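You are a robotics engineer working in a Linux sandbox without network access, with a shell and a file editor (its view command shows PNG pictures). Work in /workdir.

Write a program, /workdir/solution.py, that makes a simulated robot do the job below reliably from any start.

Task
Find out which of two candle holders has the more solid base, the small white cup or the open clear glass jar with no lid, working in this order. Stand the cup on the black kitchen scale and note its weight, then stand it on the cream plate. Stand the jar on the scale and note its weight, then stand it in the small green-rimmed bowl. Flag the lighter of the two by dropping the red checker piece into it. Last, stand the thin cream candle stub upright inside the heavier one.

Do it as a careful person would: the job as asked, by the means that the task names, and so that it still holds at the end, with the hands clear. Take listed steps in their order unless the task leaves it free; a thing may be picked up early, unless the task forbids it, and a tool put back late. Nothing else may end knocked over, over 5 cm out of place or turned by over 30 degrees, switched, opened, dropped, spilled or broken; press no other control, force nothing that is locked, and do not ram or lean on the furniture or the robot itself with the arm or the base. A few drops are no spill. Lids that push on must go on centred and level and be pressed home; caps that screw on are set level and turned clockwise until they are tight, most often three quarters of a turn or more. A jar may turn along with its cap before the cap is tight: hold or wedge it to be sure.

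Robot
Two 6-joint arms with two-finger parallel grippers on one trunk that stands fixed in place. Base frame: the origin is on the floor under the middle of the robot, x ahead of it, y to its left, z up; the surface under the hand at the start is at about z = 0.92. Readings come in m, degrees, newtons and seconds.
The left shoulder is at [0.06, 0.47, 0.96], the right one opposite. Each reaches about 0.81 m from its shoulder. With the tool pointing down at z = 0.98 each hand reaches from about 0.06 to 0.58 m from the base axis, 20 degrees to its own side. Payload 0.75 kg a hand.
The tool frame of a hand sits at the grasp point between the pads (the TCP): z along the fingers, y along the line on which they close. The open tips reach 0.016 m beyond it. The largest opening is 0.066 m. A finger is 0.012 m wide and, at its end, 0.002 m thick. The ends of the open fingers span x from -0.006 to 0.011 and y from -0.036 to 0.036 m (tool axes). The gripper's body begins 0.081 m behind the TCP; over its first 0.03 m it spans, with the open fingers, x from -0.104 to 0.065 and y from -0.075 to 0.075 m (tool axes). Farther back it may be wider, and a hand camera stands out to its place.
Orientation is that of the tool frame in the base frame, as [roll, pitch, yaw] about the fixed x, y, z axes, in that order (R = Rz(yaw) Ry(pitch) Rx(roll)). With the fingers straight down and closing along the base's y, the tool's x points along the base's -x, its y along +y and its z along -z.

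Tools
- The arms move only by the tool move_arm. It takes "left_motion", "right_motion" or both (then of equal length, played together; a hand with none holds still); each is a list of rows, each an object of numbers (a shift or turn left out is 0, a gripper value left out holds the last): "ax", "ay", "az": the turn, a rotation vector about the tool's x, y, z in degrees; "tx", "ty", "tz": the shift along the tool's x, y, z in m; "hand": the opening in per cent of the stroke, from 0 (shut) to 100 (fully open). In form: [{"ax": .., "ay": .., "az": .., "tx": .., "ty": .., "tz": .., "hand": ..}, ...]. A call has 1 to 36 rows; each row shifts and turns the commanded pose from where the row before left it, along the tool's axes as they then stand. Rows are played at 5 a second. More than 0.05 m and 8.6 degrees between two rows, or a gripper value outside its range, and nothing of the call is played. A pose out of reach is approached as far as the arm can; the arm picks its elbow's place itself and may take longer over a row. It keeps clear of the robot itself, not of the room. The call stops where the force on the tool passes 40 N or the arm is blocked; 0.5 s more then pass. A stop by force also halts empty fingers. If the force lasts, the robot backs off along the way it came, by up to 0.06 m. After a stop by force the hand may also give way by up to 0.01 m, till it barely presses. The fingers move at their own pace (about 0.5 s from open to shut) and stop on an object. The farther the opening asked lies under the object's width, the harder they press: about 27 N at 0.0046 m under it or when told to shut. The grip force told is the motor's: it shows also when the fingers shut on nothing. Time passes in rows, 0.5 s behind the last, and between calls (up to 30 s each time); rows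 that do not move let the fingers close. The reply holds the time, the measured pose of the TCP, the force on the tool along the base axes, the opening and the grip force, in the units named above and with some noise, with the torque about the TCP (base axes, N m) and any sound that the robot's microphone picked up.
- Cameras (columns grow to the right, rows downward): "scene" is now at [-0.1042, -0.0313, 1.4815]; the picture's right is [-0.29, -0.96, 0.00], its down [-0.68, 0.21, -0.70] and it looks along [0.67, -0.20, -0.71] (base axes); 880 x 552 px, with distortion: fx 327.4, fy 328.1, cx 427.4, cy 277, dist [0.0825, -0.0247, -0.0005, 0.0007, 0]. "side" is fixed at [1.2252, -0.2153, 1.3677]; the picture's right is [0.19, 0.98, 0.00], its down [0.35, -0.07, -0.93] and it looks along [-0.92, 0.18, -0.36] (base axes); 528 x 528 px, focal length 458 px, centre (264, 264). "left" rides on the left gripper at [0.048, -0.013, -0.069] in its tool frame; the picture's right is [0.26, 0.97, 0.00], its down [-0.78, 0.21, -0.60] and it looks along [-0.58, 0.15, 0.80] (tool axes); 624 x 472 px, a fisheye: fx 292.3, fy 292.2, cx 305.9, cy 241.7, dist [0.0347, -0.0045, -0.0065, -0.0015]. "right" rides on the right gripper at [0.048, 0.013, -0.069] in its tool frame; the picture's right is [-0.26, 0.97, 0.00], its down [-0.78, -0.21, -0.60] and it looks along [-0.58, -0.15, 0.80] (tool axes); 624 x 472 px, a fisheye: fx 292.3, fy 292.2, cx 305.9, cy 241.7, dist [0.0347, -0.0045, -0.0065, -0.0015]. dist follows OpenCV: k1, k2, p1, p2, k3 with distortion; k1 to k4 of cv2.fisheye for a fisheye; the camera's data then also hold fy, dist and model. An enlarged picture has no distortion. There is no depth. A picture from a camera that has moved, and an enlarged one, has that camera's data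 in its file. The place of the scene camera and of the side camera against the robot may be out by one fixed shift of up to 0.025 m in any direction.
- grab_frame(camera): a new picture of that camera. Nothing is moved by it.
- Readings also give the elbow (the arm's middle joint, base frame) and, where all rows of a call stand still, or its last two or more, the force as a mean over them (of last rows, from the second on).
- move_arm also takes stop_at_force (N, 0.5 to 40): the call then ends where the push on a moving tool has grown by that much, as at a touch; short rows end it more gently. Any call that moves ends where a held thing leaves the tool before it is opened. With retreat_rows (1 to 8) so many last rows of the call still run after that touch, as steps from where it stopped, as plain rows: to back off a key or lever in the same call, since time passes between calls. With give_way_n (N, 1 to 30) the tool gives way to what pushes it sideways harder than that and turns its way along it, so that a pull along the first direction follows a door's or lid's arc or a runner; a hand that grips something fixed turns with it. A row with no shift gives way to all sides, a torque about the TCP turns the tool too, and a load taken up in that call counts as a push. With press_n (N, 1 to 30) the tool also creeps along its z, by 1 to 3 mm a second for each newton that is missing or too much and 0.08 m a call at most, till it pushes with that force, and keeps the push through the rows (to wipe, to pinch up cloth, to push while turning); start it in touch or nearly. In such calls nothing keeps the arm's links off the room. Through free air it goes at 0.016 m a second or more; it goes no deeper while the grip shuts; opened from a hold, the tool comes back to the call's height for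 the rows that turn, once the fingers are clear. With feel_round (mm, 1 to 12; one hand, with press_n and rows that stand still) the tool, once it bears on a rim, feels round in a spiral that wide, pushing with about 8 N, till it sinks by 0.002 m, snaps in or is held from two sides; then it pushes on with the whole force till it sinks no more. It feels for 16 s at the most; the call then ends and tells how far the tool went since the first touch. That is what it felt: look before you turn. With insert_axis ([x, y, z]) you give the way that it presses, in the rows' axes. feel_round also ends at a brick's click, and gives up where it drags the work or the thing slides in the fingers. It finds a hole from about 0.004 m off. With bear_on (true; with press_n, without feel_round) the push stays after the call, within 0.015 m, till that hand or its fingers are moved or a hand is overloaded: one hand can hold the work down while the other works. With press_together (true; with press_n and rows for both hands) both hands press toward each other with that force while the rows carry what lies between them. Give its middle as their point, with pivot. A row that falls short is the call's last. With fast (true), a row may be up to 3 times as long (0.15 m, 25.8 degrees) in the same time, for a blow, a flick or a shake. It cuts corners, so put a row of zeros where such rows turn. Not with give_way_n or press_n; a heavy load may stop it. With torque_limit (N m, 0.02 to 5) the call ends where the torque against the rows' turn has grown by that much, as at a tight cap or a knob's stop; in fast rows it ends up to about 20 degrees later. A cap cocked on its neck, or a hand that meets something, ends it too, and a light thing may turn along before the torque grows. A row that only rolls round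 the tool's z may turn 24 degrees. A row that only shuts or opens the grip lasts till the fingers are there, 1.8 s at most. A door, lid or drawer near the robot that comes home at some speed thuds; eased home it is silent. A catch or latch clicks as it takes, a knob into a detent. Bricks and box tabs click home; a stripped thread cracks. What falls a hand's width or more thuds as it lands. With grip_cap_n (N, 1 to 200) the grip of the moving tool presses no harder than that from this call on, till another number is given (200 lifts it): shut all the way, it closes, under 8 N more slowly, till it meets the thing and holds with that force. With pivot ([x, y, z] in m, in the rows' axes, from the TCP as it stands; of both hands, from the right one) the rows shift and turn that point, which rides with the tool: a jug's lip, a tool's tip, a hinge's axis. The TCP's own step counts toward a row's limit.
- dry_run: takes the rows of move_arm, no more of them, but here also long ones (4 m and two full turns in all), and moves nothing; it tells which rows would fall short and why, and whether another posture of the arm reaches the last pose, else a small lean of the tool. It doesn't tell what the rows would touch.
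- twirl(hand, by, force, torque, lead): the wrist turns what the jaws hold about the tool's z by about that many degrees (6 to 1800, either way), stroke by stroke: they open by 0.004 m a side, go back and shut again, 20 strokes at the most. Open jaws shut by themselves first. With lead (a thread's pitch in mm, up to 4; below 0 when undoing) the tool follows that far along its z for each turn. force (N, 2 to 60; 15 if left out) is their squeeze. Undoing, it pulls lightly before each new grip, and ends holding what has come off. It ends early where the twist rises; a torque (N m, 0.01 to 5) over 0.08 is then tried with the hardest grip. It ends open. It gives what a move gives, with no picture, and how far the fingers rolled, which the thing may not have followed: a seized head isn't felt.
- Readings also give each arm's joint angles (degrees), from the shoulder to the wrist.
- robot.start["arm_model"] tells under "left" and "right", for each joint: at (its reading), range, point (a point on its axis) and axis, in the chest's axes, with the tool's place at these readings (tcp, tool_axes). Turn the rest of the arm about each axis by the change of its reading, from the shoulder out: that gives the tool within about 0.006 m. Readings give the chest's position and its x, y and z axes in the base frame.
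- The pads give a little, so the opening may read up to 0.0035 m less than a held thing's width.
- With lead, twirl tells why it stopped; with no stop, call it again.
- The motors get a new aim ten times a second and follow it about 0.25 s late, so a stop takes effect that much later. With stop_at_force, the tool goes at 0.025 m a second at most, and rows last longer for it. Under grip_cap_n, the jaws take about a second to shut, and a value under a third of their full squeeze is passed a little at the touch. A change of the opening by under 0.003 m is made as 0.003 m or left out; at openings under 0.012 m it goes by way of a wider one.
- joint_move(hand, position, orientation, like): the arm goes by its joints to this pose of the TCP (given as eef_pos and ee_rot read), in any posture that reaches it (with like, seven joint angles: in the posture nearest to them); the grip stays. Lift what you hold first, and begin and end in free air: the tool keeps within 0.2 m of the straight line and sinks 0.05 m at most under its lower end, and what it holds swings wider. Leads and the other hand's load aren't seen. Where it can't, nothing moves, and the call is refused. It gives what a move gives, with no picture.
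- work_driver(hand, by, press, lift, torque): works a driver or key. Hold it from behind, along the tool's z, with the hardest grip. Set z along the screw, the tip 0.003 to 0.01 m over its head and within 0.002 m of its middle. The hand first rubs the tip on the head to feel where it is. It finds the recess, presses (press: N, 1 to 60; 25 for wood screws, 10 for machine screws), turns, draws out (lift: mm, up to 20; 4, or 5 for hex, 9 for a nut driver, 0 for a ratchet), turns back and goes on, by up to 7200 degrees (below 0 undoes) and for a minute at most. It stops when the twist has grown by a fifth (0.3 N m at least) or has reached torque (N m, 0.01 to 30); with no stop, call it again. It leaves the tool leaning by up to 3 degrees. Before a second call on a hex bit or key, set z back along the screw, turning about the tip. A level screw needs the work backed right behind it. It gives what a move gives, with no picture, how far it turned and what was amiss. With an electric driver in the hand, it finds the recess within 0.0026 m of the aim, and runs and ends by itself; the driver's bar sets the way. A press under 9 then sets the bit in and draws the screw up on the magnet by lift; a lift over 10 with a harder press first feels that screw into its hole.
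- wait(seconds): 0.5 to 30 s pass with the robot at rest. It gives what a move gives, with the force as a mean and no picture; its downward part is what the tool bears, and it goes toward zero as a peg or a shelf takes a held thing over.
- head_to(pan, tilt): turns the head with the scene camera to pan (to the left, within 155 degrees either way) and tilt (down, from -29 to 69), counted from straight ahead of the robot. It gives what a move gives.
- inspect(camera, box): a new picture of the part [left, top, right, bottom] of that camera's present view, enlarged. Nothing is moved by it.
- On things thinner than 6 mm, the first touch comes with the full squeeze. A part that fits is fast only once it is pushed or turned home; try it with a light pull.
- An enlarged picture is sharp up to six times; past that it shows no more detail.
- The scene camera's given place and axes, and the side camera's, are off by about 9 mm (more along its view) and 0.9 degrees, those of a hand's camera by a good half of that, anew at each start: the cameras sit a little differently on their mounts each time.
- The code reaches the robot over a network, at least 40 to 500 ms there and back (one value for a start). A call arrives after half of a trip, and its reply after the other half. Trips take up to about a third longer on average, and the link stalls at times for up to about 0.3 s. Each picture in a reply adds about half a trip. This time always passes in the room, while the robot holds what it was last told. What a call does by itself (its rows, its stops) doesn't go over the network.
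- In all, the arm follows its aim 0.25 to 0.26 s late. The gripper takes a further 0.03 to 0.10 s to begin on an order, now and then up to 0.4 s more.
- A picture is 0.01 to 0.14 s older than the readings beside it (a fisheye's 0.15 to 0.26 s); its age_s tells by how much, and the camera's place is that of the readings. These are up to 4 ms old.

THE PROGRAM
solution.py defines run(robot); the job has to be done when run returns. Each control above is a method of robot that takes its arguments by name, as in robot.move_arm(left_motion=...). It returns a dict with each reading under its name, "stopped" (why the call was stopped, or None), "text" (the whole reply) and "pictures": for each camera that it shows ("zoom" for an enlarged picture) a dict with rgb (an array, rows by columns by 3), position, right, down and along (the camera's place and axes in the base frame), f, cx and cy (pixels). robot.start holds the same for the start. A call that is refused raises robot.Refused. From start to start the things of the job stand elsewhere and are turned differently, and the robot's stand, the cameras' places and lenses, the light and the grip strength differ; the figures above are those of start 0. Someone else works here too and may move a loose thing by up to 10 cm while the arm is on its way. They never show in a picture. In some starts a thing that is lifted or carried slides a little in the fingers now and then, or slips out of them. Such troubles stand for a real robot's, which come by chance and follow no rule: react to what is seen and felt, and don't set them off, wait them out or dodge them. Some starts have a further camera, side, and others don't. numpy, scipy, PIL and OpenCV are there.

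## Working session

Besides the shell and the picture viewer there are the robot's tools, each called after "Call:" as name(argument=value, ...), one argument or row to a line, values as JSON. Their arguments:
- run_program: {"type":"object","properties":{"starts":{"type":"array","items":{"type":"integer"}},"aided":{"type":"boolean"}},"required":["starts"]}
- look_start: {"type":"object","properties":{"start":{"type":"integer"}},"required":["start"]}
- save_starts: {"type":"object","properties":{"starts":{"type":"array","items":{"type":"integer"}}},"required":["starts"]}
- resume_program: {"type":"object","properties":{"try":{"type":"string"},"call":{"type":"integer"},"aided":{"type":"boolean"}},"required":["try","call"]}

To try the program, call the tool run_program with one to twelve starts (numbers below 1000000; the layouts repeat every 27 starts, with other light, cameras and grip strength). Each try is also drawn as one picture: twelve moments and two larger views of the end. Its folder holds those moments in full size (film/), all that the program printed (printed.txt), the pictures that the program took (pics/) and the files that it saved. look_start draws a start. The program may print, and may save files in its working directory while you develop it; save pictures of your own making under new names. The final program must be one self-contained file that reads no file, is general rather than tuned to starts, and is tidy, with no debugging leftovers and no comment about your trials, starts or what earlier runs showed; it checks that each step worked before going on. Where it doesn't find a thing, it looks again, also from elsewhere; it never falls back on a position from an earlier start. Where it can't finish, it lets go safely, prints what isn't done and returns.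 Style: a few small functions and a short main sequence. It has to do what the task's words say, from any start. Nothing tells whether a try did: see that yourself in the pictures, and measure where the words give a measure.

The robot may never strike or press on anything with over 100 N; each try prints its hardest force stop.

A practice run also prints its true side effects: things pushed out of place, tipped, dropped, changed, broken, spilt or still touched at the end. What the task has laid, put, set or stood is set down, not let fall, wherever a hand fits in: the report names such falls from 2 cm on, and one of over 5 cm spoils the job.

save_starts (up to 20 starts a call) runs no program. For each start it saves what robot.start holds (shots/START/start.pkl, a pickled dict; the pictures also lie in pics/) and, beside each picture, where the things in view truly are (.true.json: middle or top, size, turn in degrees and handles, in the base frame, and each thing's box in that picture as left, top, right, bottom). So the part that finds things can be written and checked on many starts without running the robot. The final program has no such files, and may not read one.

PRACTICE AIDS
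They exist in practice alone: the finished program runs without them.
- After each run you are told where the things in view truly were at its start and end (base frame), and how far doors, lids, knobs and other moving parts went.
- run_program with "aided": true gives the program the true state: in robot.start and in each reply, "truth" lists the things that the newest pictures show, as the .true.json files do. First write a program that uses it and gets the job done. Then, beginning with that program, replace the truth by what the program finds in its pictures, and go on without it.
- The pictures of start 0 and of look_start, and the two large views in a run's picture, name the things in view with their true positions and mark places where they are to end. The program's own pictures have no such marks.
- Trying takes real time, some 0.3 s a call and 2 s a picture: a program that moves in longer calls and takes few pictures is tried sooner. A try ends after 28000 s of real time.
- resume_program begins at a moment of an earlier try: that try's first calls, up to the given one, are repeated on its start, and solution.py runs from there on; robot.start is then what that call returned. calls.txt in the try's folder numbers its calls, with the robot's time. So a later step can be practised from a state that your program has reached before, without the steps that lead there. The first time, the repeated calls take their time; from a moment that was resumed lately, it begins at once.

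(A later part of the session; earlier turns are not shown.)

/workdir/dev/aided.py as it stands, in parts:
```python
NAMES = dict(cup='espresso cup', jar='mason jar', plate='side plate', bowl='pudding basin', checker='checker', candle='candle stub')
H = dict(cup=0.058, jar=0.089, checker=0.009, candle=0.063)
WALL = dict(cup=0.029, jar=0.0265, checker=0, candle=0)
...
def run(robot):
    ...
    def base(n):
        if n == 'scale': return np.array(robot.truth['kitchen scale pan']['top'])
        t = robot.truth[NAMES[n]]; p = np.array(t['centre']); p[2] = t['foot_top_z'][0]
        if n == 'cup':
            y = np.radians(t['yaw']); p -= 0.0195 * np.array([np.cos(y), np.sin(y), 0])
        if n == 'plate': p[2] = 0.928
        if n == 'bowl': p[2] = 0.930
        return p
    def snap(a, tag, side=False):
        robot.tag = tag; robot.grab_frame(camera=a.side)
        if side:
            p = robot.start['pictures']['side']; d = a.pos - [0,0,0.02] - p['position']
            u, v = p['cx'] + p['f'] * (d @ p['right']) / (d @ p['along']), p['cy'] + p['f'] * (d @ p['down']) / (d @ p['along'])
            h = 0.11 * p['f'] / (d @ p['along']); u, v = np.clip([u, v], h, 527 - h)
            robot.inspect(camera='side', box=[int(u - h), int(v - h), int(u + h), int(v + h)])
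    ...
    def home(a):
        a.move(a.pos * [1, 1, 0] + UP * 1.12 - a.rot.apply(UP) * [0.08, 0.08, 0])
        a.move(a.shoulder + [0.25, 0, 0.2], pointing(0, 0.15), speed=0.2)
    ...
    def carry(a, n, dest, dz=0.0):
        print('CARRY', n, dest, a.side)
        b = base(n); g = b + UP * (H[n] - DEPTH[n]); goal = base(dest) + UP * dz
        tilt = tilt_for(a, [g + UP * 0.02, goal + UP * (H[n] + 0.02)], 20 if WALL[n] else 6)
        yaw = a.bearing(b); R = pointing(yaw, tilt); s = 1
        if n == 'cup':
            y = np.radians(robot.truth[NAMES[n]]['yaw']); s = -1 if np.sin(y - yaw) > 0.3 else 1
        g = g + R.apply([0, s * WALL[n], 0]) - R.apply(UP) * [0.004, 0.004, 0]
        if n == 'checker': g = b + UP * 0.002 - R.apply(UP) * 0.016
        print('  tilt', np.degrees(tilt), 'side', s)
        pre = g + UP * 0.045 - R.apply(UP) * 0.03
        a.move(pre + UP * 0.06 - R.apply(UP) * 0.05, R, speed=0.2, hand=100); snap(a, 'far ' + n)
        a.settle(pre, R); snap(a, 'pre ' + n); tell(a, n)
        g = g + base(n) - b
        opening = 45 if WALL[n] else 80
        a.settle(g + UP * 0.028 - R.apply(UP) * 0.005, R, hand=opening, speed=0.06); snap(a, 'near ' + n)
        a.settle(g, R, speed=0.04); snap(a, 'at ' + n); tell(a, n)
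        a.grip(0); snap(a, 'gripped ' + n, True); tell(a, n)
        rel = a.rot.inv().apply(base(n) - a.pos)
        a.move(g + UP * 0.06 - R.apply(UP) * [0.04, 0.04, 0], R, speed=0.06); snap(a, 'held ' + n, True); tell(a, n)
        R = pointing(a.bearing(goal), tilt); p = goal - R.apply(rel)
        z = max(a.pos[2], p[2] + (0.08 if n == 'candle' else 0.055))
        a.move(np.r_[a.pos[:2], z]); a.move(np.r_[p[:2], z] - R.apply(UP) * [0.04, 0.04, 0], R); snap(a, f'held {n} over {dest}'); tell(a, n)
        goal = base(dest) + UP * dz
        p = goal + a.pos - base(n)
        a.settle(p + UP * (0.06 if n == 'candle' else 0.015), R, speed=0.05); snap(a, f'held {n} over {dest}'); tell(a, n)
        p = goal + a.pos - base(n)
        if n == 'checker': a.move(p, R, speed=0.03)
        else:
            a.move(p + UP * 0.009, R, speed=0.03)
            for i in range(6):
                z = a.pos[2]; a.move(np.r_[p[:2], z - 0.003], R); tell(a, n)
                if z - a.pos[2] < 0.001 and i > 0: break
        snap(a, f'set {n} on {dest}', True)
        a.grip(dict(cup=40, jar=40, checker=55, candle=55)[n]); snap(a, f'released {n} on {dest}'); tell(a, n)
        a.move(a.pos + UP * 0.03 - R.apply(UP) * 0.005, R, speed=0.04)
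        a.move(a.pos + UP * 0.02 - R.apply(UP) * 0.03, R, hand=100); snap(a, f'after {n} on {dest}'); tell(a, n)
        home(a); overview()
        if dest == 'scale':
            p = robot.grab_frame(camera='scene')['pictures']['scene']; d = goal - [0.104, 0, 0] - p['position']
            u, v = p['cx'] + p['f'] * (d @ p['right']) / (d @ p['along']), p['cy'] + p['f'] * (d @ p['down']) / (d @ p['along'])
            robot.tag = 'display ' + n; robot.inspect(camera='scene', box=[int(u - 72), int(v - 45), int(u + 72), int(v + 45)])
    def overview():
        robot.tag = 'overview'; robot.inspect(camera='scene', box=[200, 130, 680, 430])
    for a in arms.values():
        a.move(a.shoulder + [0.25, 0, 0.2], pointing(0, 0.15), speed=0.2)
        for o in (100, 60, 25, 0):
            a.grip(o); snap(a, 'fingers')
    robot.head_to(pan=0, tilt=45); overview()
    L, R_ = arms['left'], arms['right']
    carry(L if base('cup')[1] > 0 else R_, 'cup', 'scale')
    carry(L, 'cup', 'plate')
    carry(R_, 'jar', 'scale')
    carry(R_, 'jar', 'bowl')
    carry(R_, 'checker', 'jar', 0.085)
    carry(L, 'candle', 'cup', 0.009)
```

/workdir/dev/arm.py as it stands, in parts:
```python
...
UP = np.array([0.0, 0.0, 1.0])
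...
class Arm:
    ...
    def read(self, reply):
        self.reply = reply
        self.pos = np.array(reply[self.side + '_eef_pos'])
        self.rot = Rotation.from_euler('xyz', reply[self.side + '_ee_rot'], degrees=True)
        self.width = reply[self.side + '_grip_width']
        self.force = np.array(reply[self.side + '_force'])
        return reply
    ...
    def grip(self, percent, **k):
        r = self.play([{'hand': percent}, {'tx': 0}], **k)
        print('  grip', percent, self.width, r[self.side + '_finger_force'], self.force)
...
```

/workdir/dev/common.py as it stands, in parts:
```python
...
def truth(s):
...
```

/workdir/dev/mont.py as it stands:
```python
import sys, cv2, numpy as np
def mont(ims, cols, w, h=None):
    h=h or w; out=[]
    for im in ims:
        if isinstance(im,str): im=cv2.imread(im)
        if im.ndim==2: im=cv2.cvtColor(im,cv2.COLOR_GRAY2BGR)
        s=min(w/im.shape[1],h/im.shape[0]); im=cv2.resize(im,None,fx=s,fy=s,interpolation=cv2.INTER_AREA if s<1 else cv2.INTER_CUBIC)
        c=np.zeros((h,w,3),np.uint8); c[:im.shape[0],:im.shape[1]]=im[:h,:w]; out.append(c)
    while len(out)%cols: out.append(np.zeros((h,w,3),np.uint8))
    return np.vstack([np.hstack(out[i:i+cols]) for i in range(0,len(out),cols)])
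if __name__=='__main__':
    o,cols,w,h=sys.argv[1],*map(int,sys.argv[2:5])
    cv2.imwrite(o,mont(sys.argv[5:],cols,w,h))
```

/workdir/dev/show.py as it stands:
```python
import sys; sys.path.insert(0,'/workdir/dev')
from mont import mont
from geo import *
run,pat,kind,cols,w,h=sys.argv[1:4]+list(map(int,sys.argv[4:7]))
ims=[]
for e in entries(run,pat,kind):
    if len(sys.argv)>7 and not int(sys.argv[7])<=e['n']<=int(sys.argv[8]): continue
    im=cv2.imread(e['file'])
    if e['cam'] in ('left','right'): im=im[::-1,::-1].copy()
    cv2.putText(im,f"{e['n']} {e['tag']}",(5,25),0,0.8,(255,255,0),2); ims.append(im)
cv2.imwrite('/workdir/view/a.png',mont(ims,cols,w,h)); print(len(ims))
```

View /workdir/view/a.png

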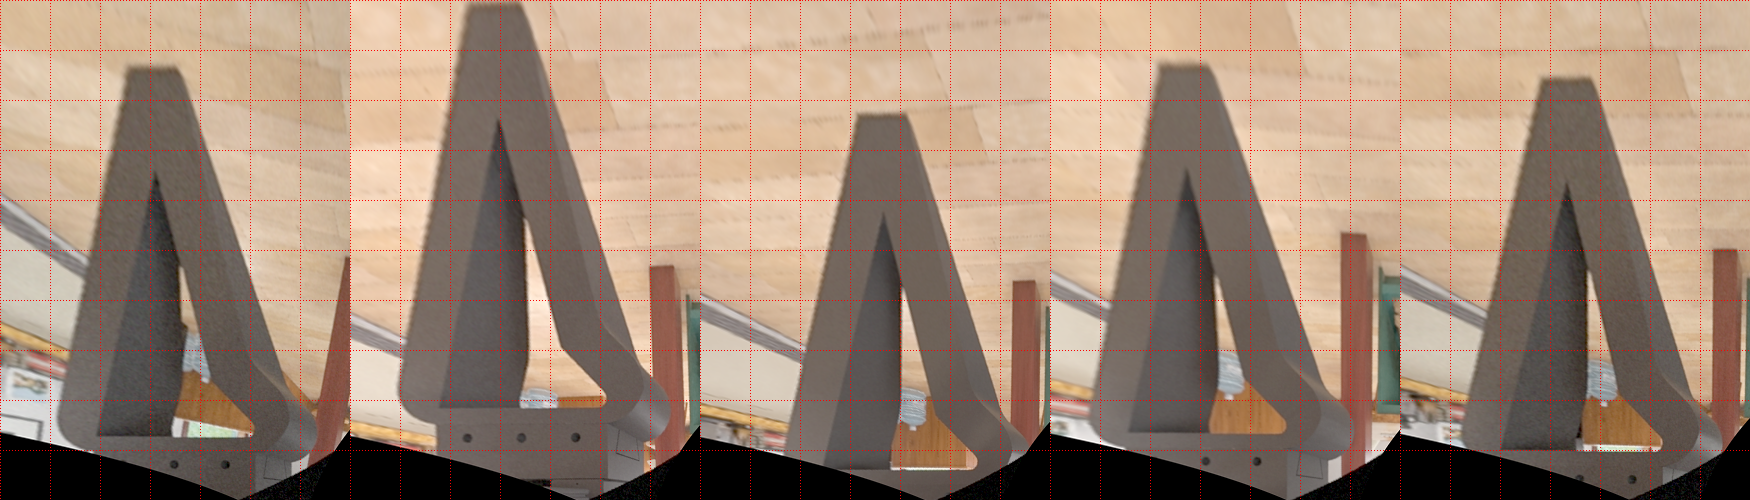

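```bash
cd /workdir
python3 dev/show.py 013_start3 'pre|held|after' 'left|right' 6 312 236
```

```text
30
```

View /workdir/view/a.png

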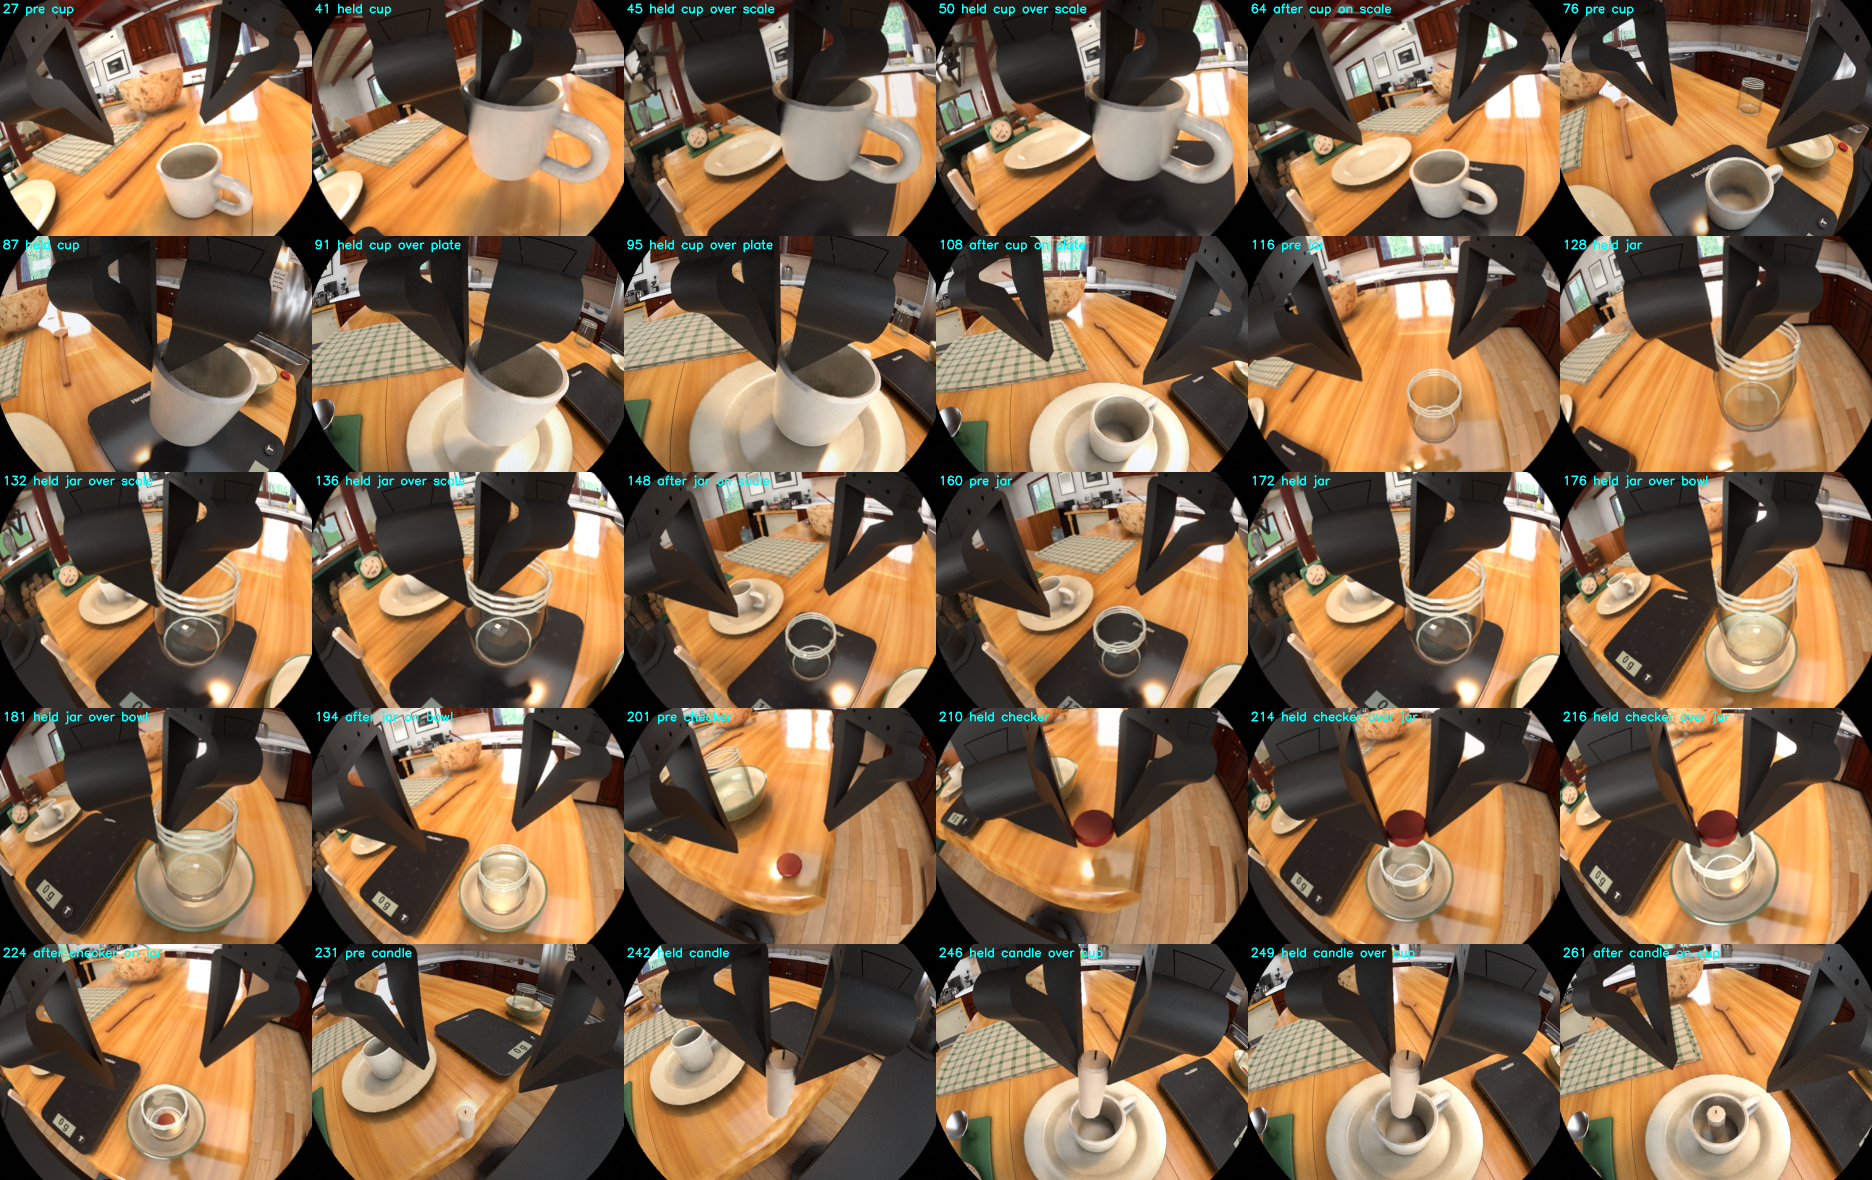

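```bash
cd /workdir; python3 - <<'E'
s=open('dev/aided.py').read()
s=s.replace("p[2] = t['foot_top_z'][0]","p[2] -= t['size'][2] / 2")
s=s.replace("""        if n == 'checker': g = b""","""        if WALL[n]:
            S, D = dict(cup=(0.030, 0.022), jar=(0.026, 0.017))[n]; sl = np.tan(tilt + 0.24); w = 0.0102 * np.cos(tilt)
            D = min(D, (S - w) / sl); fwd = np.array([np.cos(yaw), np.sin(yaw), 0])
            g = b + UP * (H[n] - D) + fwd * (D * sl - w) / 2 + R.apply([-0.0056, s * WALL[n], -0.0165])
        if n == 'checker': g = b""")
s=s.replace("opening = 45 if","opening = 58 if").replace("dict(cup=40, jar=40,","dict(cup=55, jar=52,")
s=s.replace("for i in range(6):","for i in range(9):")
s=s.replace("snap(a, 'gripped ' + n, True)","snap(a, 'gripped ' + n)").replace("; snap(a, 'at ' + n)","").replace("for o in (100, 60, 25, 0)","for o in (100, 60, 25)").replace("snap(a, f'set {n} on {dest}', True)","snap(a, f'set {n} on {dest}')")
s=s.replace("        p = goal + a.pos - base(n)\n        a.settle","        if np.linalg.norm(a.pos - base(n)) > 0.11 or a.width < 0.001:\n            print('LOST', n); a.grip(100); home(a); overview(); return\n        p = goal + a.pos - base(n)\n        a.settle")
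s=s.replace("        print('CARRY', n, dest, a.side)","        print('CARRY', n, dest, a.side)\n        if robot.truth[NAMES[n]]['tilt'] > 20 or np.linalg.norm(base(n) - a.shoulder) > 0.76: return")
s=s.replace("    carry(L, 'cup', 'plate')","    carry(L if base('cup')[1] > -0.15 else R_, 'cup', 'plate')")
open('dev/aided.py','w').write(s)
E
cat dev/arm.py dev/aided.py dev/rec.py > solution.py
```

```text
(no output)
```

Call:
run_program(
  starts=[0,1,2,6,7,8,10,11,15,18],
  aided=true,
)

```text
start 0: the program ran to its end; ended at 242 s after 229 calls; force stops 0; side effects: none; picture: runs/014_start0/film.png
truly, at the start (base frame, m): espresso cup middle [0.549, -0.08, 0.949], turned 0.0 degrees; kitchen scale pan top [0.388, -0.12, 0.938], turned -90.0 degrees; side plate middle [0.461, 0.125, 0.932], turned 99.0 degrees; mason jar middle [0.622, -0.167, 0.964], turned 14.0 degrees; pudding basin middle [0.496, -0.347, 0.943], turned 59.0 degrees; checker middle [0.318, -0.41, 0.924], turned -27.0 degrees; candle stub middle [0.306, 0.188, 0.952], turned 101.0 degrees; kitchen scale tare button middle [0.284, -0.175, 0.939], slid to -0.0 (shut 0.0, open 0.002); kitchen scale middle [0.37, -0.12, 0.929], turned -90.0 degrees; egg scale middle [0.42, 0.3, 0.962], turned 0.0 degrees; egg scale pan middle [0.468, 0.3, 0.967], slid to 0.0001 (shut 0.0, open 0.006)
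truly, at the end (base frame, m): espresso cup middle [0.477, 0.134, 0.954], turned 30.0 degrees; kitchen scale pan top [0.388, -0.12, 0.938], turned -90.0 degrees; side plate middle [0.461, 0.125, 0.932], turned 99.0 degrees; mason jar middle [0.498, -0.35, 0.971], turned 5.0 degrees; pudding basin middle [0.496, -0.347, 0.943], turned 59.0 degrees; checker middle [0.498, -0.35, 0.935], turned -24.0 degrees; candle stub middle [0.46, 0.124, 0.963], turned 108.0 degrees; egg scale middle [0.42, 0.3, 0.962], turned 0.0 degrees; egg scale pan middle [0.468, 0.3, 0.967], slid to 0.0001 (shut 0.0, open 0.006); kitchen scale tare button middle [0.284, -0.175, 0.939], slid to -0.0 (shut 0.0, open 0.002); kitchen scale middle [0.37, -0.12, 0.929], turned -90.0 degrees
truly, parts that move: kitchen scale tare button slides from 0 (shut) to 2 (open) mm: -0 at the start, -0 to -0 on the way, -0 at the end; egg scale pan slides from 0 (shut) to 6 (open) mm: 0.1 at the start, 0.1 to 0.1 on the way, 0.1 at the end
0.] err [-0.2 -1.3 -0.7] 0.2 F [ 3.9 -2.6  7.6] w 0.0658 0.1
   TRUE candle [0.306 0.188 0.92 ] tilt 0 yaw 101.0 rel tcp [   3.   -1. -133.]
  mv l 212.7 d [  2.  -1. -41.] err [-0.7 -0.7  0.7] 0.2 F [ 2.  -2.5  8. ] w 0.0528 0.1
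  mv l 214.7 d [  1.   0. -34.] err [-0.5  0.6 -0.5] 0.2 F [ 1.2 -3.2  6.2] w 0.0528 0.0
   TRUE candle [0.306 0.188 0.92 ] tilt 0 yaw 101.0 rel tcp [  1.  -1. -59.]
  grip 0 0.0171 27.2 [-4.1  3.1  0.5]
   TRUE candle [0.308 0.19  0.92 ] tilt 2 yaw 100.0 rel tcp [  3.   1. -58.]
  mv l 218.3 d [-3.  2. 61.] err [-0.7  0.9 -3.6] 0.6 F [-0.8  1.2 -9.4] w 0.0171 27.3
   TRUE candle [0.305 0.193 0.978] tilt 2 yaw 100.0 rel tcp [  3.   1. -57.]
  mv l 219.9 d [ 0.  0. 36.] err [-0.1  0.   0.7] 0.0 F [-1.3  0.3 -9.7] w 0.0171 26.7
  mv l 222.1 d [154. -66.  -1.] err [ 1.1 -0.6  2. ] 0.1 F [-24.   18.4 -15.5] w 0.0171 26.9
   TRUE candle [0.46  0.126 1.016] tilt 2 yaw 108.0 rel tcp [  3.   0. -58.]
  mv l 223.7 d [  2.  -1. -22.] err [ 1.  -0.6 -2.4] 0.2 F [ 23.8 -21.   11.3] w 0.0171 27.2
  mv l 225.0 d [-1.  1.  2.] err [ 0.5 -0.  -0.9] 0.3 F [ 25.2 -22.7  12.3] w 0.0171 26.5
   TRUE candle [0.462 0.125 0.993] tilt 2 yaw 108.0 rel tcp [  2.   1. -58.]
  mv l 227.8 d [ -0.  -0. -50.] err [-0.1  1.   0.9] 0.3 F [ 22.4 -19.5   6.9] w 0.0171 27.0
  mv l 228.8 d [ 0. -1. -3.] err [-0.4  1.2 -1.2] 0.1 F [ 6.1 -4.9  7.1] w 0.0171 26.9
   TRUE candle [0.462 0.125 0.94 ] tilt 1 yaw 108.0 rel tcp [  3.   0. -58.]
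  mv l 229.8 d [ 0. -1. -3.] err [-0.5  0.8 -2.7] 0.1 F [ 6.8 -4.   7.3] w 0.0171 27.1
   TRUE candle [0.462 0.124 0.934] tilt 1 yaw 108.0 rel tcp [  3.  -1. -58.]
  mv l 230.8 d [ 1. -1. -3.] err [-0.8 -0.1 -0.6] 0.2 F [ 14.6 -12.5  16. ] w 0.0171 26.9
   TRUE candle [0.462 0.124 0.931] tilt 1 yaw 107.0 rel tcp [  3.   0. -57.]
  mv l 231.9 d [ 1.  0. -3.] err [-0.8 -0.2  2.9] 0.2 F [ 12.7 -11.7  19.3] w 0.0171 26.8
   TRUE candle [0.462 0.124 0.931] tilt 0 yaw 107.0 rel tcp [  3.   1. -57.]
  grip 55 0.0357 0.1 [-7.1  6.  -3.6]
   TRUE candle [0.46  0.123 0.931] tilt 0 yaw 108.0 rel tcp [  1.  -1. -58.]
  mv l 236.2 d [-0.  0. 35.] err [-0.3  1.1 -7.5] 0.7 F [-20.3  18.   -9.7] w 0.036 0.0
  mv l 237.6 d [-2.  2. 50.] err [ 0.4 -0.  -1.1] 0.5 F [-22.2  19.4 -13.8] w 0.0661 0.0
   TRUE candle [0.46  0.124 0.931] tilt 0 yaw 108.0 rel tcp [   4.   -3. -134.]
  mv l 239.2 d [-6.  5. 55.] err [ -3.    2.4 -11.4] 0.8 F [-3.7  3.5 -3.4] w 0.0661 0.0
  mv l 242.3 d [-137.  336.   51.] err [-1.4 -0.8  3.5] 0.7 F [10.9 -2.2  8.4] w 0.0661 0.1

start 1: the program ran to its end; ended at 262 s after 233 calls; force stops 0; side effects: none; picture: runs/014_start1/film.png
truly, at the start (base frame, m): espresso cup middle [0.675, -0.097, 0.949], turned 40.0 degrees; kitchen scale pan top [0.438, -0.07, 0.938], turned -90.0 degrees; side plate middle [0.492, 0.182, 0.932], turned -7.0 degrees; mason jar middle [0.637, -0.218, 0.964], turned 128.0 degrees; pudding basin middle [0.527, -0.362, 0.943], turned 110.0 degrees; checker middle [0.311, -0.239, 0.924], turned 92.0 degrees; candle stub middle [0.339, 0.238, 0.952], turned 165.0 degrees; kitchen scale tare button middle [0.334, -0.125, 0.939], slid to -0.0 (shut 0.0, open 0.002); egg scale middle [0.47, 0.35, 0.962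], turned 0.0 degrees; kitchen scale middle [0.42, -0.07, 0.929], turned -90.0 degrees; egg scale pan middle [0.518, 0.35, 0.967], slid to 0.0001 (shut 0.0, open 0.006)
truly, at the end (base frame, m): espresso cup middle [0.509, 0.196, 0.954], turned 50.0 degrees; kitchen scale pan top [0.438, -0.07, 0.938], turned -90.0 degrees; side plate middle [0.492, 0.182, 0.932], turned -6.0 degrees; mason jar middle [0.525, -0.363, 0.971], turned 115.0 degrees; pudding basin middle [0.527, -0.362, 0.943], turned 110.0 degrees; checker middle [0.525, -0.363, 0.935], turned 61.0 degrees; candle stub middle [0.498, 0.182, 0.963], turned 172.0 degrees; egg scale middle [0.47, 0.35, 0.962], turned 0.0 degrees; egg scale pan middle [0.518, 0.35, 0.967], slid to 0.0001 (shut 0.0, open 0.006); kitchen scale tare button middle [0.334, -0.125, 0.939], slid to -0.0 (shut 0.0, open 0.002)
truly, parts that move: kitchen scale tare button slides from 0 (shut) to 2 (open) mm: -0 at the start, -0 to -0 on the way, -0 at the end; egg scale pan slides from 0 (shut) to 6 (open) mm: 0.1 at the start, 0.1 to 0.1 on the way, 0.1 at the end; island drawer slides from 0 (shut) to 410 (open) mm: 0 at the start, 0 to 0 on the way, 0 at the end
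[ 2.  0. -1.] err [-0.4 -0.5 -0.9] 0.2 F [-9.   7.  -4.9] w 0.066 0.0
   TRUE candle [0.339 0.238 0.92 ] tilt 0 yaw 165.0 rel tcp [   3.   -2. -133.]
  mv l 231.8 d [  2.  -1. -41.] err [ 0.3 -0.   0.9] 0.3 F [ 1.1 -1.3  7.3] w 0.053 0.1
  mv l 234.1 d [  0.  -0. -34.] err [ 0.8 -0.4  0.6] 0.1 F [ 1.  -1.8  8.1] w 0.053 0.2
   TRUE candle [0.339 0.238 0.92 ] tilt 0 yaw 165.0 rel tcp [ -1.   0. -60.]
  grip 0 0.0173 32.2 [-0.7 -0.9  5.6]
   TRUE candle [0.338 0.237 0.92 ] tilt 2 yaw 165.0 rel tcp [ -2.  -1. -59.]
  mv l 237.8 d [-4.  3. 60.] err [-1.6  0.4 -2. ] 0.4 F [-0.3 -0.3 -9.8] w 0.0173 32.1
   TRUE candle [0.332 0.24  0.979] tilt 2 yaw 166.0 rel tcp [ -2.  -1. -58.]
  mv l 239.6 d [ 0.  0. 36.] err [ 1.2  0.  -0.4] 0.4 F [-0.2  2.5 -9.5] w 0.0173 31.8
  mv l 242.1 d [159. -56.   0.] err [ 0.5 -0.6  3.1] 0.3 F [-23.6  14.8 -15.4] w 0.0173 32.0
   TRUE candle [0.493 0.184 1.017] tilt 2 yaw 172.0 rel tcp [ -2.  -1. -59.]
  mv l 243.8 d [  4.  -2. -23.] err [ 0.4  0.1 -2.6] 0.2 F [ 25.5 -18.8  11.8] w 0.0173 31.7
  mv l 244.9 d [-0. -0.  3.] err [-0.   0.3 -0.7] 0.2 F [-4.5  3.  -9.8] w 0.0173 31.8
   TRUE candle [0.497 0.182 0.994] tilt 2 yaw 172.0 rel tcp [ -2.  -1. -58.]
  mv l 247.9 d [ -0.  -0. -51.] err [ 1.3 -0.4  0.1] 0.4 F [ 22.9 -14.9   6.8] w 0.0173 31.7
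  mv l 248.9 d [-1.  0. -3.] err [-0.5  0.6 -1.2] 0.3 F [ 23.2 -14.7   6.3] w 0.0173 32.0
   TRUE candle [0.496 0.182 0.939] tilt 2 yaw 172.0 rel tcp [ -2.  -1. -58.]
  mv l 250.0 d [ 1. -1. -3.] err [-0.4  0.2 -0.4] 0.2 F [ 20.3 -12.5   4.1] w 0.0173 31.9
   TRUE candle [0.496 0.182 0.935] tilt 2 yaw 172.0 rel tcp [ -2.  -1. -59.]
  mv l 251.1 d [ 0. -0. -3.] err [-0.  -0.  -0.4] 0.4 F [ 22.  -15.    5.1] w 0.0173 32.2
   TRUE candle [0.497 0.181 0.932] tilt 2 yaw 172.0 rel tcp [ -2.  -2. -58.]
  mv l 252.3 d [ 0.  0. -3.] err [ 0.5 -0.   2.1] 0.4 F [ 5.8 -3.1  9.7] w 0.0173 32.1
   TRUE candle [0.497 0.181 0.931] tilt 2 yaw 172.0 rel tcp [ -2.  -2. -58.]
  grip 55 0.036 0.0 [-0.9  1.2  2.9]
   TRUE candle [0.498 0.182 0.931] tilt 0 yaw 172.0 rel tcp [ -1.  -1. -56.]
  mv l 256.0 d [-0.  0. 35.] err [-0.5  0.3 -0.2] 0.2 F [-21.   13.2 -10.3] w 0.036 0.1
  mv l 257.5 d [-3.  2. 50.] err [-0.7  0.6 -0.8] 0.2 F [-22.9  14.9 -14.2] w 0.066 0.0
   TRUE candle [0.498 0.182 0.931] tilt 0 yaw 172.0 rel tcp [   3.   -3. -140.]
  mv l 259.3 d [-7.  5. 49.] err [-0.9  0.1  2.7] 0.9 F [-1.9  0.2  1.9] w 0.066 0.1
  mv l 262.1 d [-177.  280.   37.] err [ 2.9 -1.4  3.3] 1.0 F [11.1 -2.   7.8] w 0.066 0.0

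start 2: the program ran to its end; ended at 350 s after 244 calls; force stops 0; side effects: none; picture: runs/014_start2/film.png
truly, at the start (base frame, m): espresso cup middle [0.599, -0.03, 0.949], turned 0.0 degrees; kitchen scale pan top [0.438, -0.07, 0.938], turned -90.0 degrees; side plate middle [0.45, 0.17, 0.932], turned 100.0 degrees; mason jar middle [0.604, -0.132, 0.964], turned -8.0 degrees; pudding basin middle [0.505, -0.37, 0.943], turned -101.0 degrees; checker middle [0.291, -0.237, 0.924], turned 64.0 degrees; candle stub middle [0.294, 0.109, 0.952], turned -124.0 degrees; kitchen scale tare button middle [0.334, -0.125, 0.939], slid to -0.0 (shut 0.0, open 0.002); egg scale middle [0.47, 0.35, 0.962], turned 0.0 degrees; kitchen scale middle [0.42, -0.07, 0.929], turned -90.0 degrees; egg scale pan middle [0.518, 0.35, 0.967], slid to 0.0001 (shut 0.0, open 0.006)
truly, at the end (base frame, m): espresso cup middle [0.469, 0.169, 0.954], turned 6.0 degrees; kitchen scale pan top [0.438, -0.07, 0.938], turned -90.0 degrees; side plate middle [0.45, 0.17, 0.932], turned 100.0 degrees; mason jar middle [0.506, -0.371, 0.971], turned -24.0 degrees; pudding basin middle [0.505, -0.37, 0.943], turned -101.0 degrees; checker middle [0.505, -0.37, 0.935], turned 30.0 degrees; candle stub middle [0.45, 0.17, 0.963], turned -104.0 degrees; egg scale middle [0.47, 0.35, 0.962], turned 0.0 degrees; egg scale pan middle [0.518, 0.35, 0.967], slid to 0.0001 (shut 0.0, open 0.006); kitchen scale tare button middle [0.334, -0.125, 0.939], slid to -0.0 (shut 0.0, open 0.002)
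truly, parts that move: kitchen scale tare button slides from 0 (shut) to 2 (open) mm: -0 at the start, -0 to -0 on the way, -0 at the end; egg scale pan slides from 0 (shut) to 6 (open) mm: 0.1 at the start, 0.1 to 0.1 on the way, 0.1 at the end
2.] err [-0.4  0.2 -1.1] 0.2 F [ 2.  -2.1  3. ] w 0.066 0.1
   TRUE candle [0.294 0.109 0.92 ] tilt 0 yaw -124.0 rel tcp [   2.   -3. -133.]
  mv l 309.7 d [  2.  -2. -41.] err [-0.2 -0.1  5. ] 0.4 F [ 0.8 -3.1  8.1] w 0.053 0.0
  mv l 311.0 d [ 0.  0. -5.] err [ 0.2  0.7 -0.2] 0.3 F [ 0.8 -1.9  7.5] w 0.053 0.1
  mv l 313.8 d [  0.  -1. -33.] err [ 0.2  0.3 -0.7] 0.3 F [ 0.8 -2.1  6.8] w 0.053 0.2
   TRUE candle [0.294 0.109 0.92 ] tilt 0 yaw -124.0 rel tcp [  0.  -1. -58.]
  grip 0 0.0173 28.8 [-2.2  2.7  4.2]
   TRUE candle [0.293 0.108 0.92 ] tilt 3 yaw -125.0 rel tcp [ -1.  -1. -58.]
  mv l 318.4 d [-2.  4. 61.] err [ 0.1 -0.3 -4.9] 0.7 F [ -0.6   0.3 -10.5] w 0.017 29.1
   TRUE candle [0.292 0.112 0.978] tilt 3 yaw -125.0 rel tcp [  0.  -1. -56.]
  mv l 321.3 d [ 0.  0. 37.] err [-0.5  0.6  3.1] 0.3 F [ -9.6  15.5 -10.2] w 0.017 28.8
  mv l 323.8 d [156.  60.  -3.] err [-1.5 -3.1  0.2] 0.3 F [-19.1  13.5 -13.1] w 0.0172 29.1
   TRUE candle [0.444 0.17  1.016] tilt 4 yaw -105.0 rel tcp [ -2.  -0. -56.]
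  mv l 326.2 d [  7.  -0. -22.] err [2.  1.3 1.4] 0.5 F [ 2.5 -2.9  8.4] w 0.0172 29.0
  mv l 327.6 d [-2. -1. -1.] err [2.  1.4 0.6] 0.3 F [ 6.8 -5.   6.7] w 0.0172 28.5
  mv l 328.9 d [-2. -1. -1.] err [0.7 0.3 0.2] 0.1 F [ 17.8 -12.7   8.3] w 0.0172 28.6
   TRUE candle [0.451 0.17  0.994] tilt 4 yaw -105.0 rel tcp [ -2.  -1. -56.]
  mv l 332.5 d [ -0.  -0. -51.] err [ 0.1 -1.5 -1.5] 0.4 F [10.1 -9.3  5.9] w 0.0172 29.2
  mv l 333.8 d [-0.  1. -3.] err [-0.9  0.4 -3.8] 0.6 F [ 17.6 -12.5   4.9] w 0.0172 28.8
   TRUE candle [0.45  0.171 0.934] tilt 4 yaw -106.0 rel tcp [ -2.   0. -57.]
  mv l 335.2 d [ 1. -0. -3.] err [-0.4  0.6  0.4] 0.2 F [ 17.1 -14.3   7.6] w 0.0172 28.6
   TRUE candle [0.45  0.171 0.932] tilt 4 yaw -106.0 rel tcp [ -3.  -0. -56.]
  mv l 336.5 d [ 0. -1. -3.] err [ 0.3 -0.4  2.5] 0.5 F [ 11.7 -10.1  18.7] w 0.0172 29.4
   TRUE candle [0.451 0.17  0.932] tilt 5 yaw -107.0 rel tcp [ -2.  -0. -56.]
  grip 55 0.0354 0.1 [ 8.2 -6.2 12.2]
   TRUE candle [0.449 0.169 0.932] tilt 6 yaw -105.0 rel tcp [ -4.  -2. -54.]
  mv l 341.6 d [-0.  0. 35.] err [-0.4  0.3 -5.3] 0.3 F [-6.   4.2 -9.4] w 0.0361 0.0
  mv l 343.4 d [-2.  2. 50.] err [-0.9  0.1 -3.8] 0.4 F [-16.5  11.2 -11.9] w 0.066 0.1
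   TRUE candle [0.45  0.17  0.931] tilt 0 yaw -104.0 rel tcp [   1.   -4. -130.]
  mv l 345.8 d [-6.  5. 59.] err [0.5 0.8 3.6] 0.4 F [-22.   16.5 -17.8] w 0.066 0.0
  mv l 348.7 d [-133.  291.   36.] err [ 3.9 -1.1  1.2] 0.3 F [11.8 -2.3  7.9] w 0.066 0.1

start 6: the program ran to its end; ended at 242 s after 241 calls; force stops 0; side effects: none; picture: runs/014_start6/film.png
truly, at the start (base frame, m): espresso cup middle [0.549, 0.07, 0.949], turned 0.0 degrees; kitchen scale pan top [0.388, 0.03, 0.938], turned -90.0 degrees; side plate middle [0.431, 0.264, 0.932], turned 2.0 degrees; mason jar middle [0.623, -0.146, 0.964], turned -11.0 degrees; pudding basin middle [0.405, -0.261, 0.943], turned -135.0 degrees; checker middle [0.291, -0.103, 0.924], turned 125.0 degrees; candle stub middle [0.256, 0.253, 0.952], turned -168.0 degrees; kitchen scale tare button middle [0.284, -0.025, 0.939], slid to -0.0 (shut 0.0, open 0.002); kitchen scale middle [0.37, 0.03, 0.929], turned -90.0 degrees; egg scale middle [0.42, 0.45, 0.962], turned 0.0 degrees; egg scale pan middle [0.468, 0.45, 0.967], slid to 0.0001 (shut 0.0, open 0.006)
truly, at the end (base frame, m): espresso cup middle [0.454, 0.263, 0.954], turned -2.0 degrees; kitchen scale pan top [0.388, 0.03, 0.938], turned -90.0 degrees; side plate middle [0.431, 0.264, 0.932], turned 2.0 degrees; mason jar middle [0.406, -0.263, 0.971], turned -6.0 degrees; pudding basin middle [0.405, -0.261, 0.943], turned -135.0 degrees; checker middle [0.406, -0.262, 0.935], turned 98.0 degrees; candle stub middle [0.434, 0.266, 0.963], turned -148.0 degrees; egg scale middle [0.42, 0.45, 0.962], turned 0.0 degrees; egg scale pan middle [0.468, 0.45, 0.967], slid to 0.0001 (shut 0.0, open 0.006)
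truly, parts that move: kitchen scale tare button slides from 0 (shut) to 2 (open) mm: -0 at the start, -0 to -0 on the way, -0 at the end; egg scale pan slides from 0 (shut) to 6 (open) mm: 0.1 at the start, 0.1 to 0.1 on the way, 0.1 at the end; island drawer slides from 0 (shut) to 410 (open) mm: 0 at the start, 0 to 0 on the way, 0 at the end
 mv l 212.3 d [  2.  -2. -41.] err [-0.6  0.6  2.1] 0.1 F [ 0.  -0.3  7.9] w 0.053 0.1
  mv l 213.3 d [ 1. -1. -2.] err [ 0.2 -0.3  0. ] 0.1 F [ 0.  -1.1  7.2] w 0.053 0.1
  mv l 215.2 d [  0.  -0. -33.] err [-1.3  0.5 -0.6] 0.1 F [0.6 0.1 6.5] w 0.053 0.1
  mv l 216.2 d [ 1. -0.  1.] err [-0.7  0.4 -1.6] 0.1 F [-7.5  6.2 -3.2] w 0.053 0.1
  mv l 217.2 d [ 1. -0.  2.] err [ 0.2 -0.6 -0.6] 0.0 F [-8.9  8.  -6.3] w 0.053 0.1
   TRUE candle [0.256 0.253 0.92 ] tilt 0 yaw -168.0 rel tcp [  0.   0. -58.]
  grip 0 0.0174 32.5 [-7.6  5.4 -0.2]
   TRUE candle [0.256 0.253 0.92 ] tilt 1 yaw -168.0 rel tcp [ -0.   0. -59.]
  mv l 220.6 d [-3.  4. 60.] err [ 1.1  0.7 -3.1] 0.5 F [ 0.8 -0.9 -8.2] w 0.0174 32.9
   TRUE candle [0.254 0.257 0.978] tilt 1 yaw -168.0 rel tcp [  0.  -0. -58.]
  mv l 222.0 d [ 0.  0. 37.] err [0.2 0.  0.1] 0.1 F [ 0.5 -0.3 -8.5] w 0.0174 32.8
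  mv l 224.4 d [177.   9.  -0.] err [-0.2  1.3  2.7] 0.4 F [-15.8   7.   -9.6] w 0.0174 33.1
   TRUE candle [0.429 0.268 1.017] tilt 1 yaw -148.0 rel tcp [ -2.   0. -58.]
  mv l 225.9 d [  6.  -3. -23.] err [ 0.2 -0.2  0.7] 0.4 F [ 2.4 -2.2  7.2] w 0.0174 33.7
   TRUE candle [0.435 0.264 0.995] tilt 1 yaw -148.0 rel tcp [ -2.  -0. -58.]
  mv l 228.6 d [ -0.   1. -52.] err [0.9 0.4 0.5] 0.1 F [ 1.5 -0.8  5.6] w 0.0174 33.3
  mv l 229.5 d [-1. -0. -3.] err [-0.  -0.1  0.3] 0.1 F [ 4.2 -1.8  6.6] w 0.0174 33.0
   TRUE candle [0.435 0.265 0.941] tilt 1 yaw -148.0 rel tcp [ -1.   0. -58.]
  mv l 230.5 d [ 0.  0. -3.] err [-0.4  0.4 -1.8] 0.1 F [ 3.4 -1.1  5.8] w 0.0174 33.2
   TRUE candle [0.434 0.265 0.936] tilt 1 yaw -148.0 rel tcp [ -2.  -0. -58.]
  mv l 231.5 d [ 0. -0. -3.] err [-0.5  0.4 -2. ] 0.2 F [ 2.2 -1.4  8.8] w 0.0174 33.4
   TRUE candle [0.434 0.266 0.931] tilt 1 yaw -148.0 rel tcp [ -2.   1. -58.]
  mv l 232.4 d [ 1. -0. -3.] err [0.3 0.  3. ] 0.2 F [ 8.1 -4.5 17.5] w 0.0174 33.0
   TRUE candle [0.434 0.265 0.931] tilt 1 yaw -148.0 rel tcp [ -3.   0. -58.]
  grip 55 0.0364 0.0 [-1.  -0.1 -0.5]
   TRUE candle [0.434 0.266 0.931] tilt 0 yaw -148.0 rel tcp [ -3.   1. -58.]
  mv l 236.5 d [-0.  0. 35.] err [-1.2  0.6 -7.8] 1.1 F [ 0.7  0.7 -8.6] w 0.0364 0.1
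  mv l 237.8 d [-3.  2. 50.] err [ 0.5  0.1 -0.1] 0.5 F [ 0.7  0.6 -8.8] w 0.066 0.1
   TRUE candle [0.434 0.266 0.931] tilt 0 yaw -148.0 rel tcp [   1.   -1. -135.]
  mv l 239.3 d [-7.  3. 54.] err [-0.1  0.   2.7] 0.5 F [-13.1   6.7 -12. ] w 0.066 0.1
  mv l 241.5 d [-115.  199.   37.] err [ 1.8 -0.7 -0.5] 0.4 F [10.4 -1.5  8.2] w 0.066 0.0

start 7: the program ran to its end; ended at 281 s after 234 calls; force stops 1, the hardest at 40 N; side effects: none; picture: runs/014_start7/film.png
truly, at the start (base frame, m): espresso cup middle [0.655, -0.073, 0.949], turned -32.0 degrees; kitchen scale pan top [0.388, -0.02, 0.938], turned -90.0 degrees; side plate middle [0.43, 0.242, 0.932], turned -2.0 degrees; mason jar middle [0.564, -0.229, 0.964], turned 178.0 degrees; pudding basin middle [0.42, -0.241, 0.943], turned 68.0 degrees; checker middle [0.271, -0.292, 0.924], turned -28.0 degrees; candle stub middle [0.248, 0.175, 0.952], turned 45.0 degrees; egg scale middle [0.42, 0.4, 0.962], turned 0.0 degrees; kitchen scale tare button middle [0.284, -0.075, 0.939], slid to -0.0 (shut 0.0, open 0.002); egg scale pan middle [0.468, 0.4, 0.967], slid to 0.0001 (shut 0.0, open 0.006); kitchen scale middle [0.37, -0.02, 0.929], turned -90.0 degrees
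truly, at the end (base frame, m): espresso cup middle [0.452, 0.234, 0.954], turned -10.0 degrees; kitchen scale pan top [0.388, -0.02, 0.938], turned -90.0 degrees; side plate middle [0.43, 0.242, 0.932], turned -2.0 degrees; mason jar middle [0.417, -0.24, 0.971], turned 154.0 degrees; pudding basin middle [0.42, -0.241, 0.943], turned 68.0 degrees; checker middle [0.417, -0.24, 0.935], turned -33.0 degrees; candle stub middle [0.435, 0.239, 0.963], turned 75.0 degrees; egg scale middle [0.42, 0.4, 0.962], turned 0.0 degrees; egg scale pan middle [0.468, 0.4, 0.967], slid to 0.0001 (shut 0.0, open 0.006)
truly, parts that move: kitchen scale tare button slides from 0 (shut) to 2 (open) mm: -0 at the start, -0 to -0 on the way, -0 at the end; egg scale pan slides from 0 (shut) to 6 (open) mm: 0.1 at the start, 0.1 to 0.1 on the way, 0.1 at the end; island drawer slides from 0 (shut) to 410 (open) mm: 0 at the start, 0 to 0 on the way, 0 at the end
 [184.  64.   0.] err [-0.5  0.2  2.7] 0.5 F [-15.4   9.3 -10. ] w 0.0169 32.5
   TRUE candle [0.426 0.246 1.016] tilt 6 yaw 74.0 rel tcp [ -2.   3. -57.]
   [call 218 move_arm {'stops so far': '1, the hardest at 40 N'} ]
  mv l 261.4 d [  8.  -5. -22.] err [0.7 0.5 2.2] 0.4 F [ 3.1 -1.5  7.5] w 0.0169 33.3
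   [call 219 move_arm {'stops so far': '1, the hardest at 40 N'} ]
  mv l 262.5 d [-1. -1. -2.] err [ 1.   0.5 -0.3] 0.2 F [ 3.3 -1.8  8.5] w 0.0169 33.1
   TRUE candle [0.435 0.241 0.993] tilt 6 yaw 73.0 rel tcp [ -2.   2. -58.]
   [call 221 move_arm {'stops so far': '1, the hardest at 40 N'} ]
  mv l 265.6 d [ -1.   0. -50.] err [ 0.2 -1.2 -0.9] 0.5 F [ 2.5 -2.   7.4] w 0.0169 33.2
   [call 222 move_arm {'stops so far': '1, the hardest at 40 N'} ]
  mv l 266.8 d [-0.  1. -3.] err [-0.7 -0.6 -1.9] 0.5 F [14.3 -8.4  4.8] w 0.0169 33.1
   TRUE candle [0.433 0.241 0.938] tilt 6 yaw 72.0 rel tcp [ -2.   3. -57.]
   [call 223 move_arm {'stops so far': '1, the hardest at 40 N'} ]
  mv l 267.9 d [ 1.  1. -3.] err [-0.3 -0.8 -1.4] 0.1 F [ 14.4 -10.2   4.1] w 0.0169 33.3
   TRUE candle [0.433 0.24  0.934] tilt 6 yaw 72.0 rel tcp [ -3.   2. -57.]
   [call 224 move_arm {'stops so far': '1, the hardest at 40 N'} ]
  mv l 269.1 d [ 0.  1. -3.] err [ 0.5 -0.7  1.3] 0.5 F [11.  -7.6 12.5] w 0.0169 32.9
   TRUE candle [0.434 0.24  0.932] tilt 6 yaw 72.0 rel tcp [ -2.   2. -57.]
   [call 225 move_arm {'stops so far': '1, the hardest at 40 N'} ]
  mv l 270.3 d [-0.  1. -3.] err [ 1.  -0.7  3. ] 0.6 F [ 8.3 -5.6 17.7] w 0.0169 33.1
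   TRUE candle [0.434 0.24  0.932] tilt 5 yaw 72.0 rel tcp [ -3.   2. -57.]
   [call 227 move_arm {'stops so far': '1, the hardest at 40 N'} ]
  grip 55 0.0359 0.0 [ 2.1 -1.5  6.7]
   TRUE candle [0.434 0.241 0.932] tilt 3 yaw 73.0 rel tcp [ -2.   1. -54.]
   [call 229 move_arm {'stops so far': '1, the hardest at 40 N'} ]
  mv l 274.3 d [-0.  0. 35.] err [-0.5 -0.8 -5.2] 0.4 F [-0.4  0.3 -9.8] w 0.0359 0.1
   [call 230 move_arm {'stops so far': '1, the hardest at 40 N'} ]
  mv l 275.9 d [-3.  2. 50.] err [0.5 0.2 1.1] 0.4 F [ -0.1   1.6 -10. ] w 0.0658 0.1
   TRUE candle [0.435 0.239 0.931] tilt 0 yaw 75.0 rel tcp [   2.   -2. -135.]
   [call 232 move_arm {'stops so far': '1, the hardest at 40 N'} ]
  mv l 277.8 d [-7.  4. 54.] err [-0.   0.3  5.3] 0.6 F [-18.   10.8 -15.2] w 0.0658 0.0
   [call 233 move_arm {'stops so far': '1, the hardest at 40 N'} ]
  mv l 280.2 d [-117.  224.   35.] err [ 0.7 -1.9  2. ] 0.5 F [12.6 -1.8  9.5] w 0.0658 0.1

start 8: the program ran to its end; ended at 300 s after 236 calls; force stops 0; side effects: none; picture: runs/014_start8/film.png
truly, at the start (base frame, m): espresso cup middle [0.549, 0.02, 0.949], turned 0.0 degrees; kitchen scale pan top [0.388, -0.02, 0.938], turned -90.0 degrees; side plate middle [0.461, 0.23, 0.932], turned 176.0 degrees; mason jar middle [0.601, -0.15, 0.964], turned 106.0 degrees; pudding basin middle [0.423, -0.309, 0.943], turned 119.0 degrees; checker middle [0.287, -0.192, 0.924], turned 140.0 degrees; candle stub middle [0.254, 0.288, 0.952], turned -2.0 degrees; egg scale middle [0.42, 0.4, 0.962], turned 0.0 degrees; egg scale pan middle [0.468, 0.4, 0.967], slid to 0.0001 (shut 0.0, open 0.006)
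truly, at the end (base frame, m): espresso cup middle [0.479, 0.23, 0.954], turned -8.0 degrees; kitchen scale pan top [0.388, -0.02, 0.938], turned -90.0 degrees; side plate middle [0.461, 0.23, 0.932], turned 176.0 degrees; mason jar middle [0.426, -0.311, 0.971], turned 104.0 degrees; pudding basin middle [0.423, -0.309, 0.943], turned 119.0 degrees; checker middle [0.425, -0.313, 0.935], turned 114.0 degrees; candle stub middle [0.461, 0.234, 0.963], turned 4.0 degrees; egg scale middle [0.42, 0.4, 0.962], turned 0.0 degrees; egg scale pan middle [0.468, 0.4, 0.967], slid to 0.0001 (shut 0.0, open 0.006)
truly, parts that move: egg scale pan slides from 0 (shut) to 6 (open) mm: 0.1 at the start, 0.1 to 0.1 on the way, 0.1 at the end; kitchen scale tare button slides from 0 (shut) to 2 (open) mm: -0 at the start, -0 to -0 on the way, -0 at the end; island drawer slides from 0 (shut) to 410 (open) mm: 0 at the start, 0 to 0 on the way, 0 at the end
0 yaw -2.0 rel tcp [   3.   -2. -133.]
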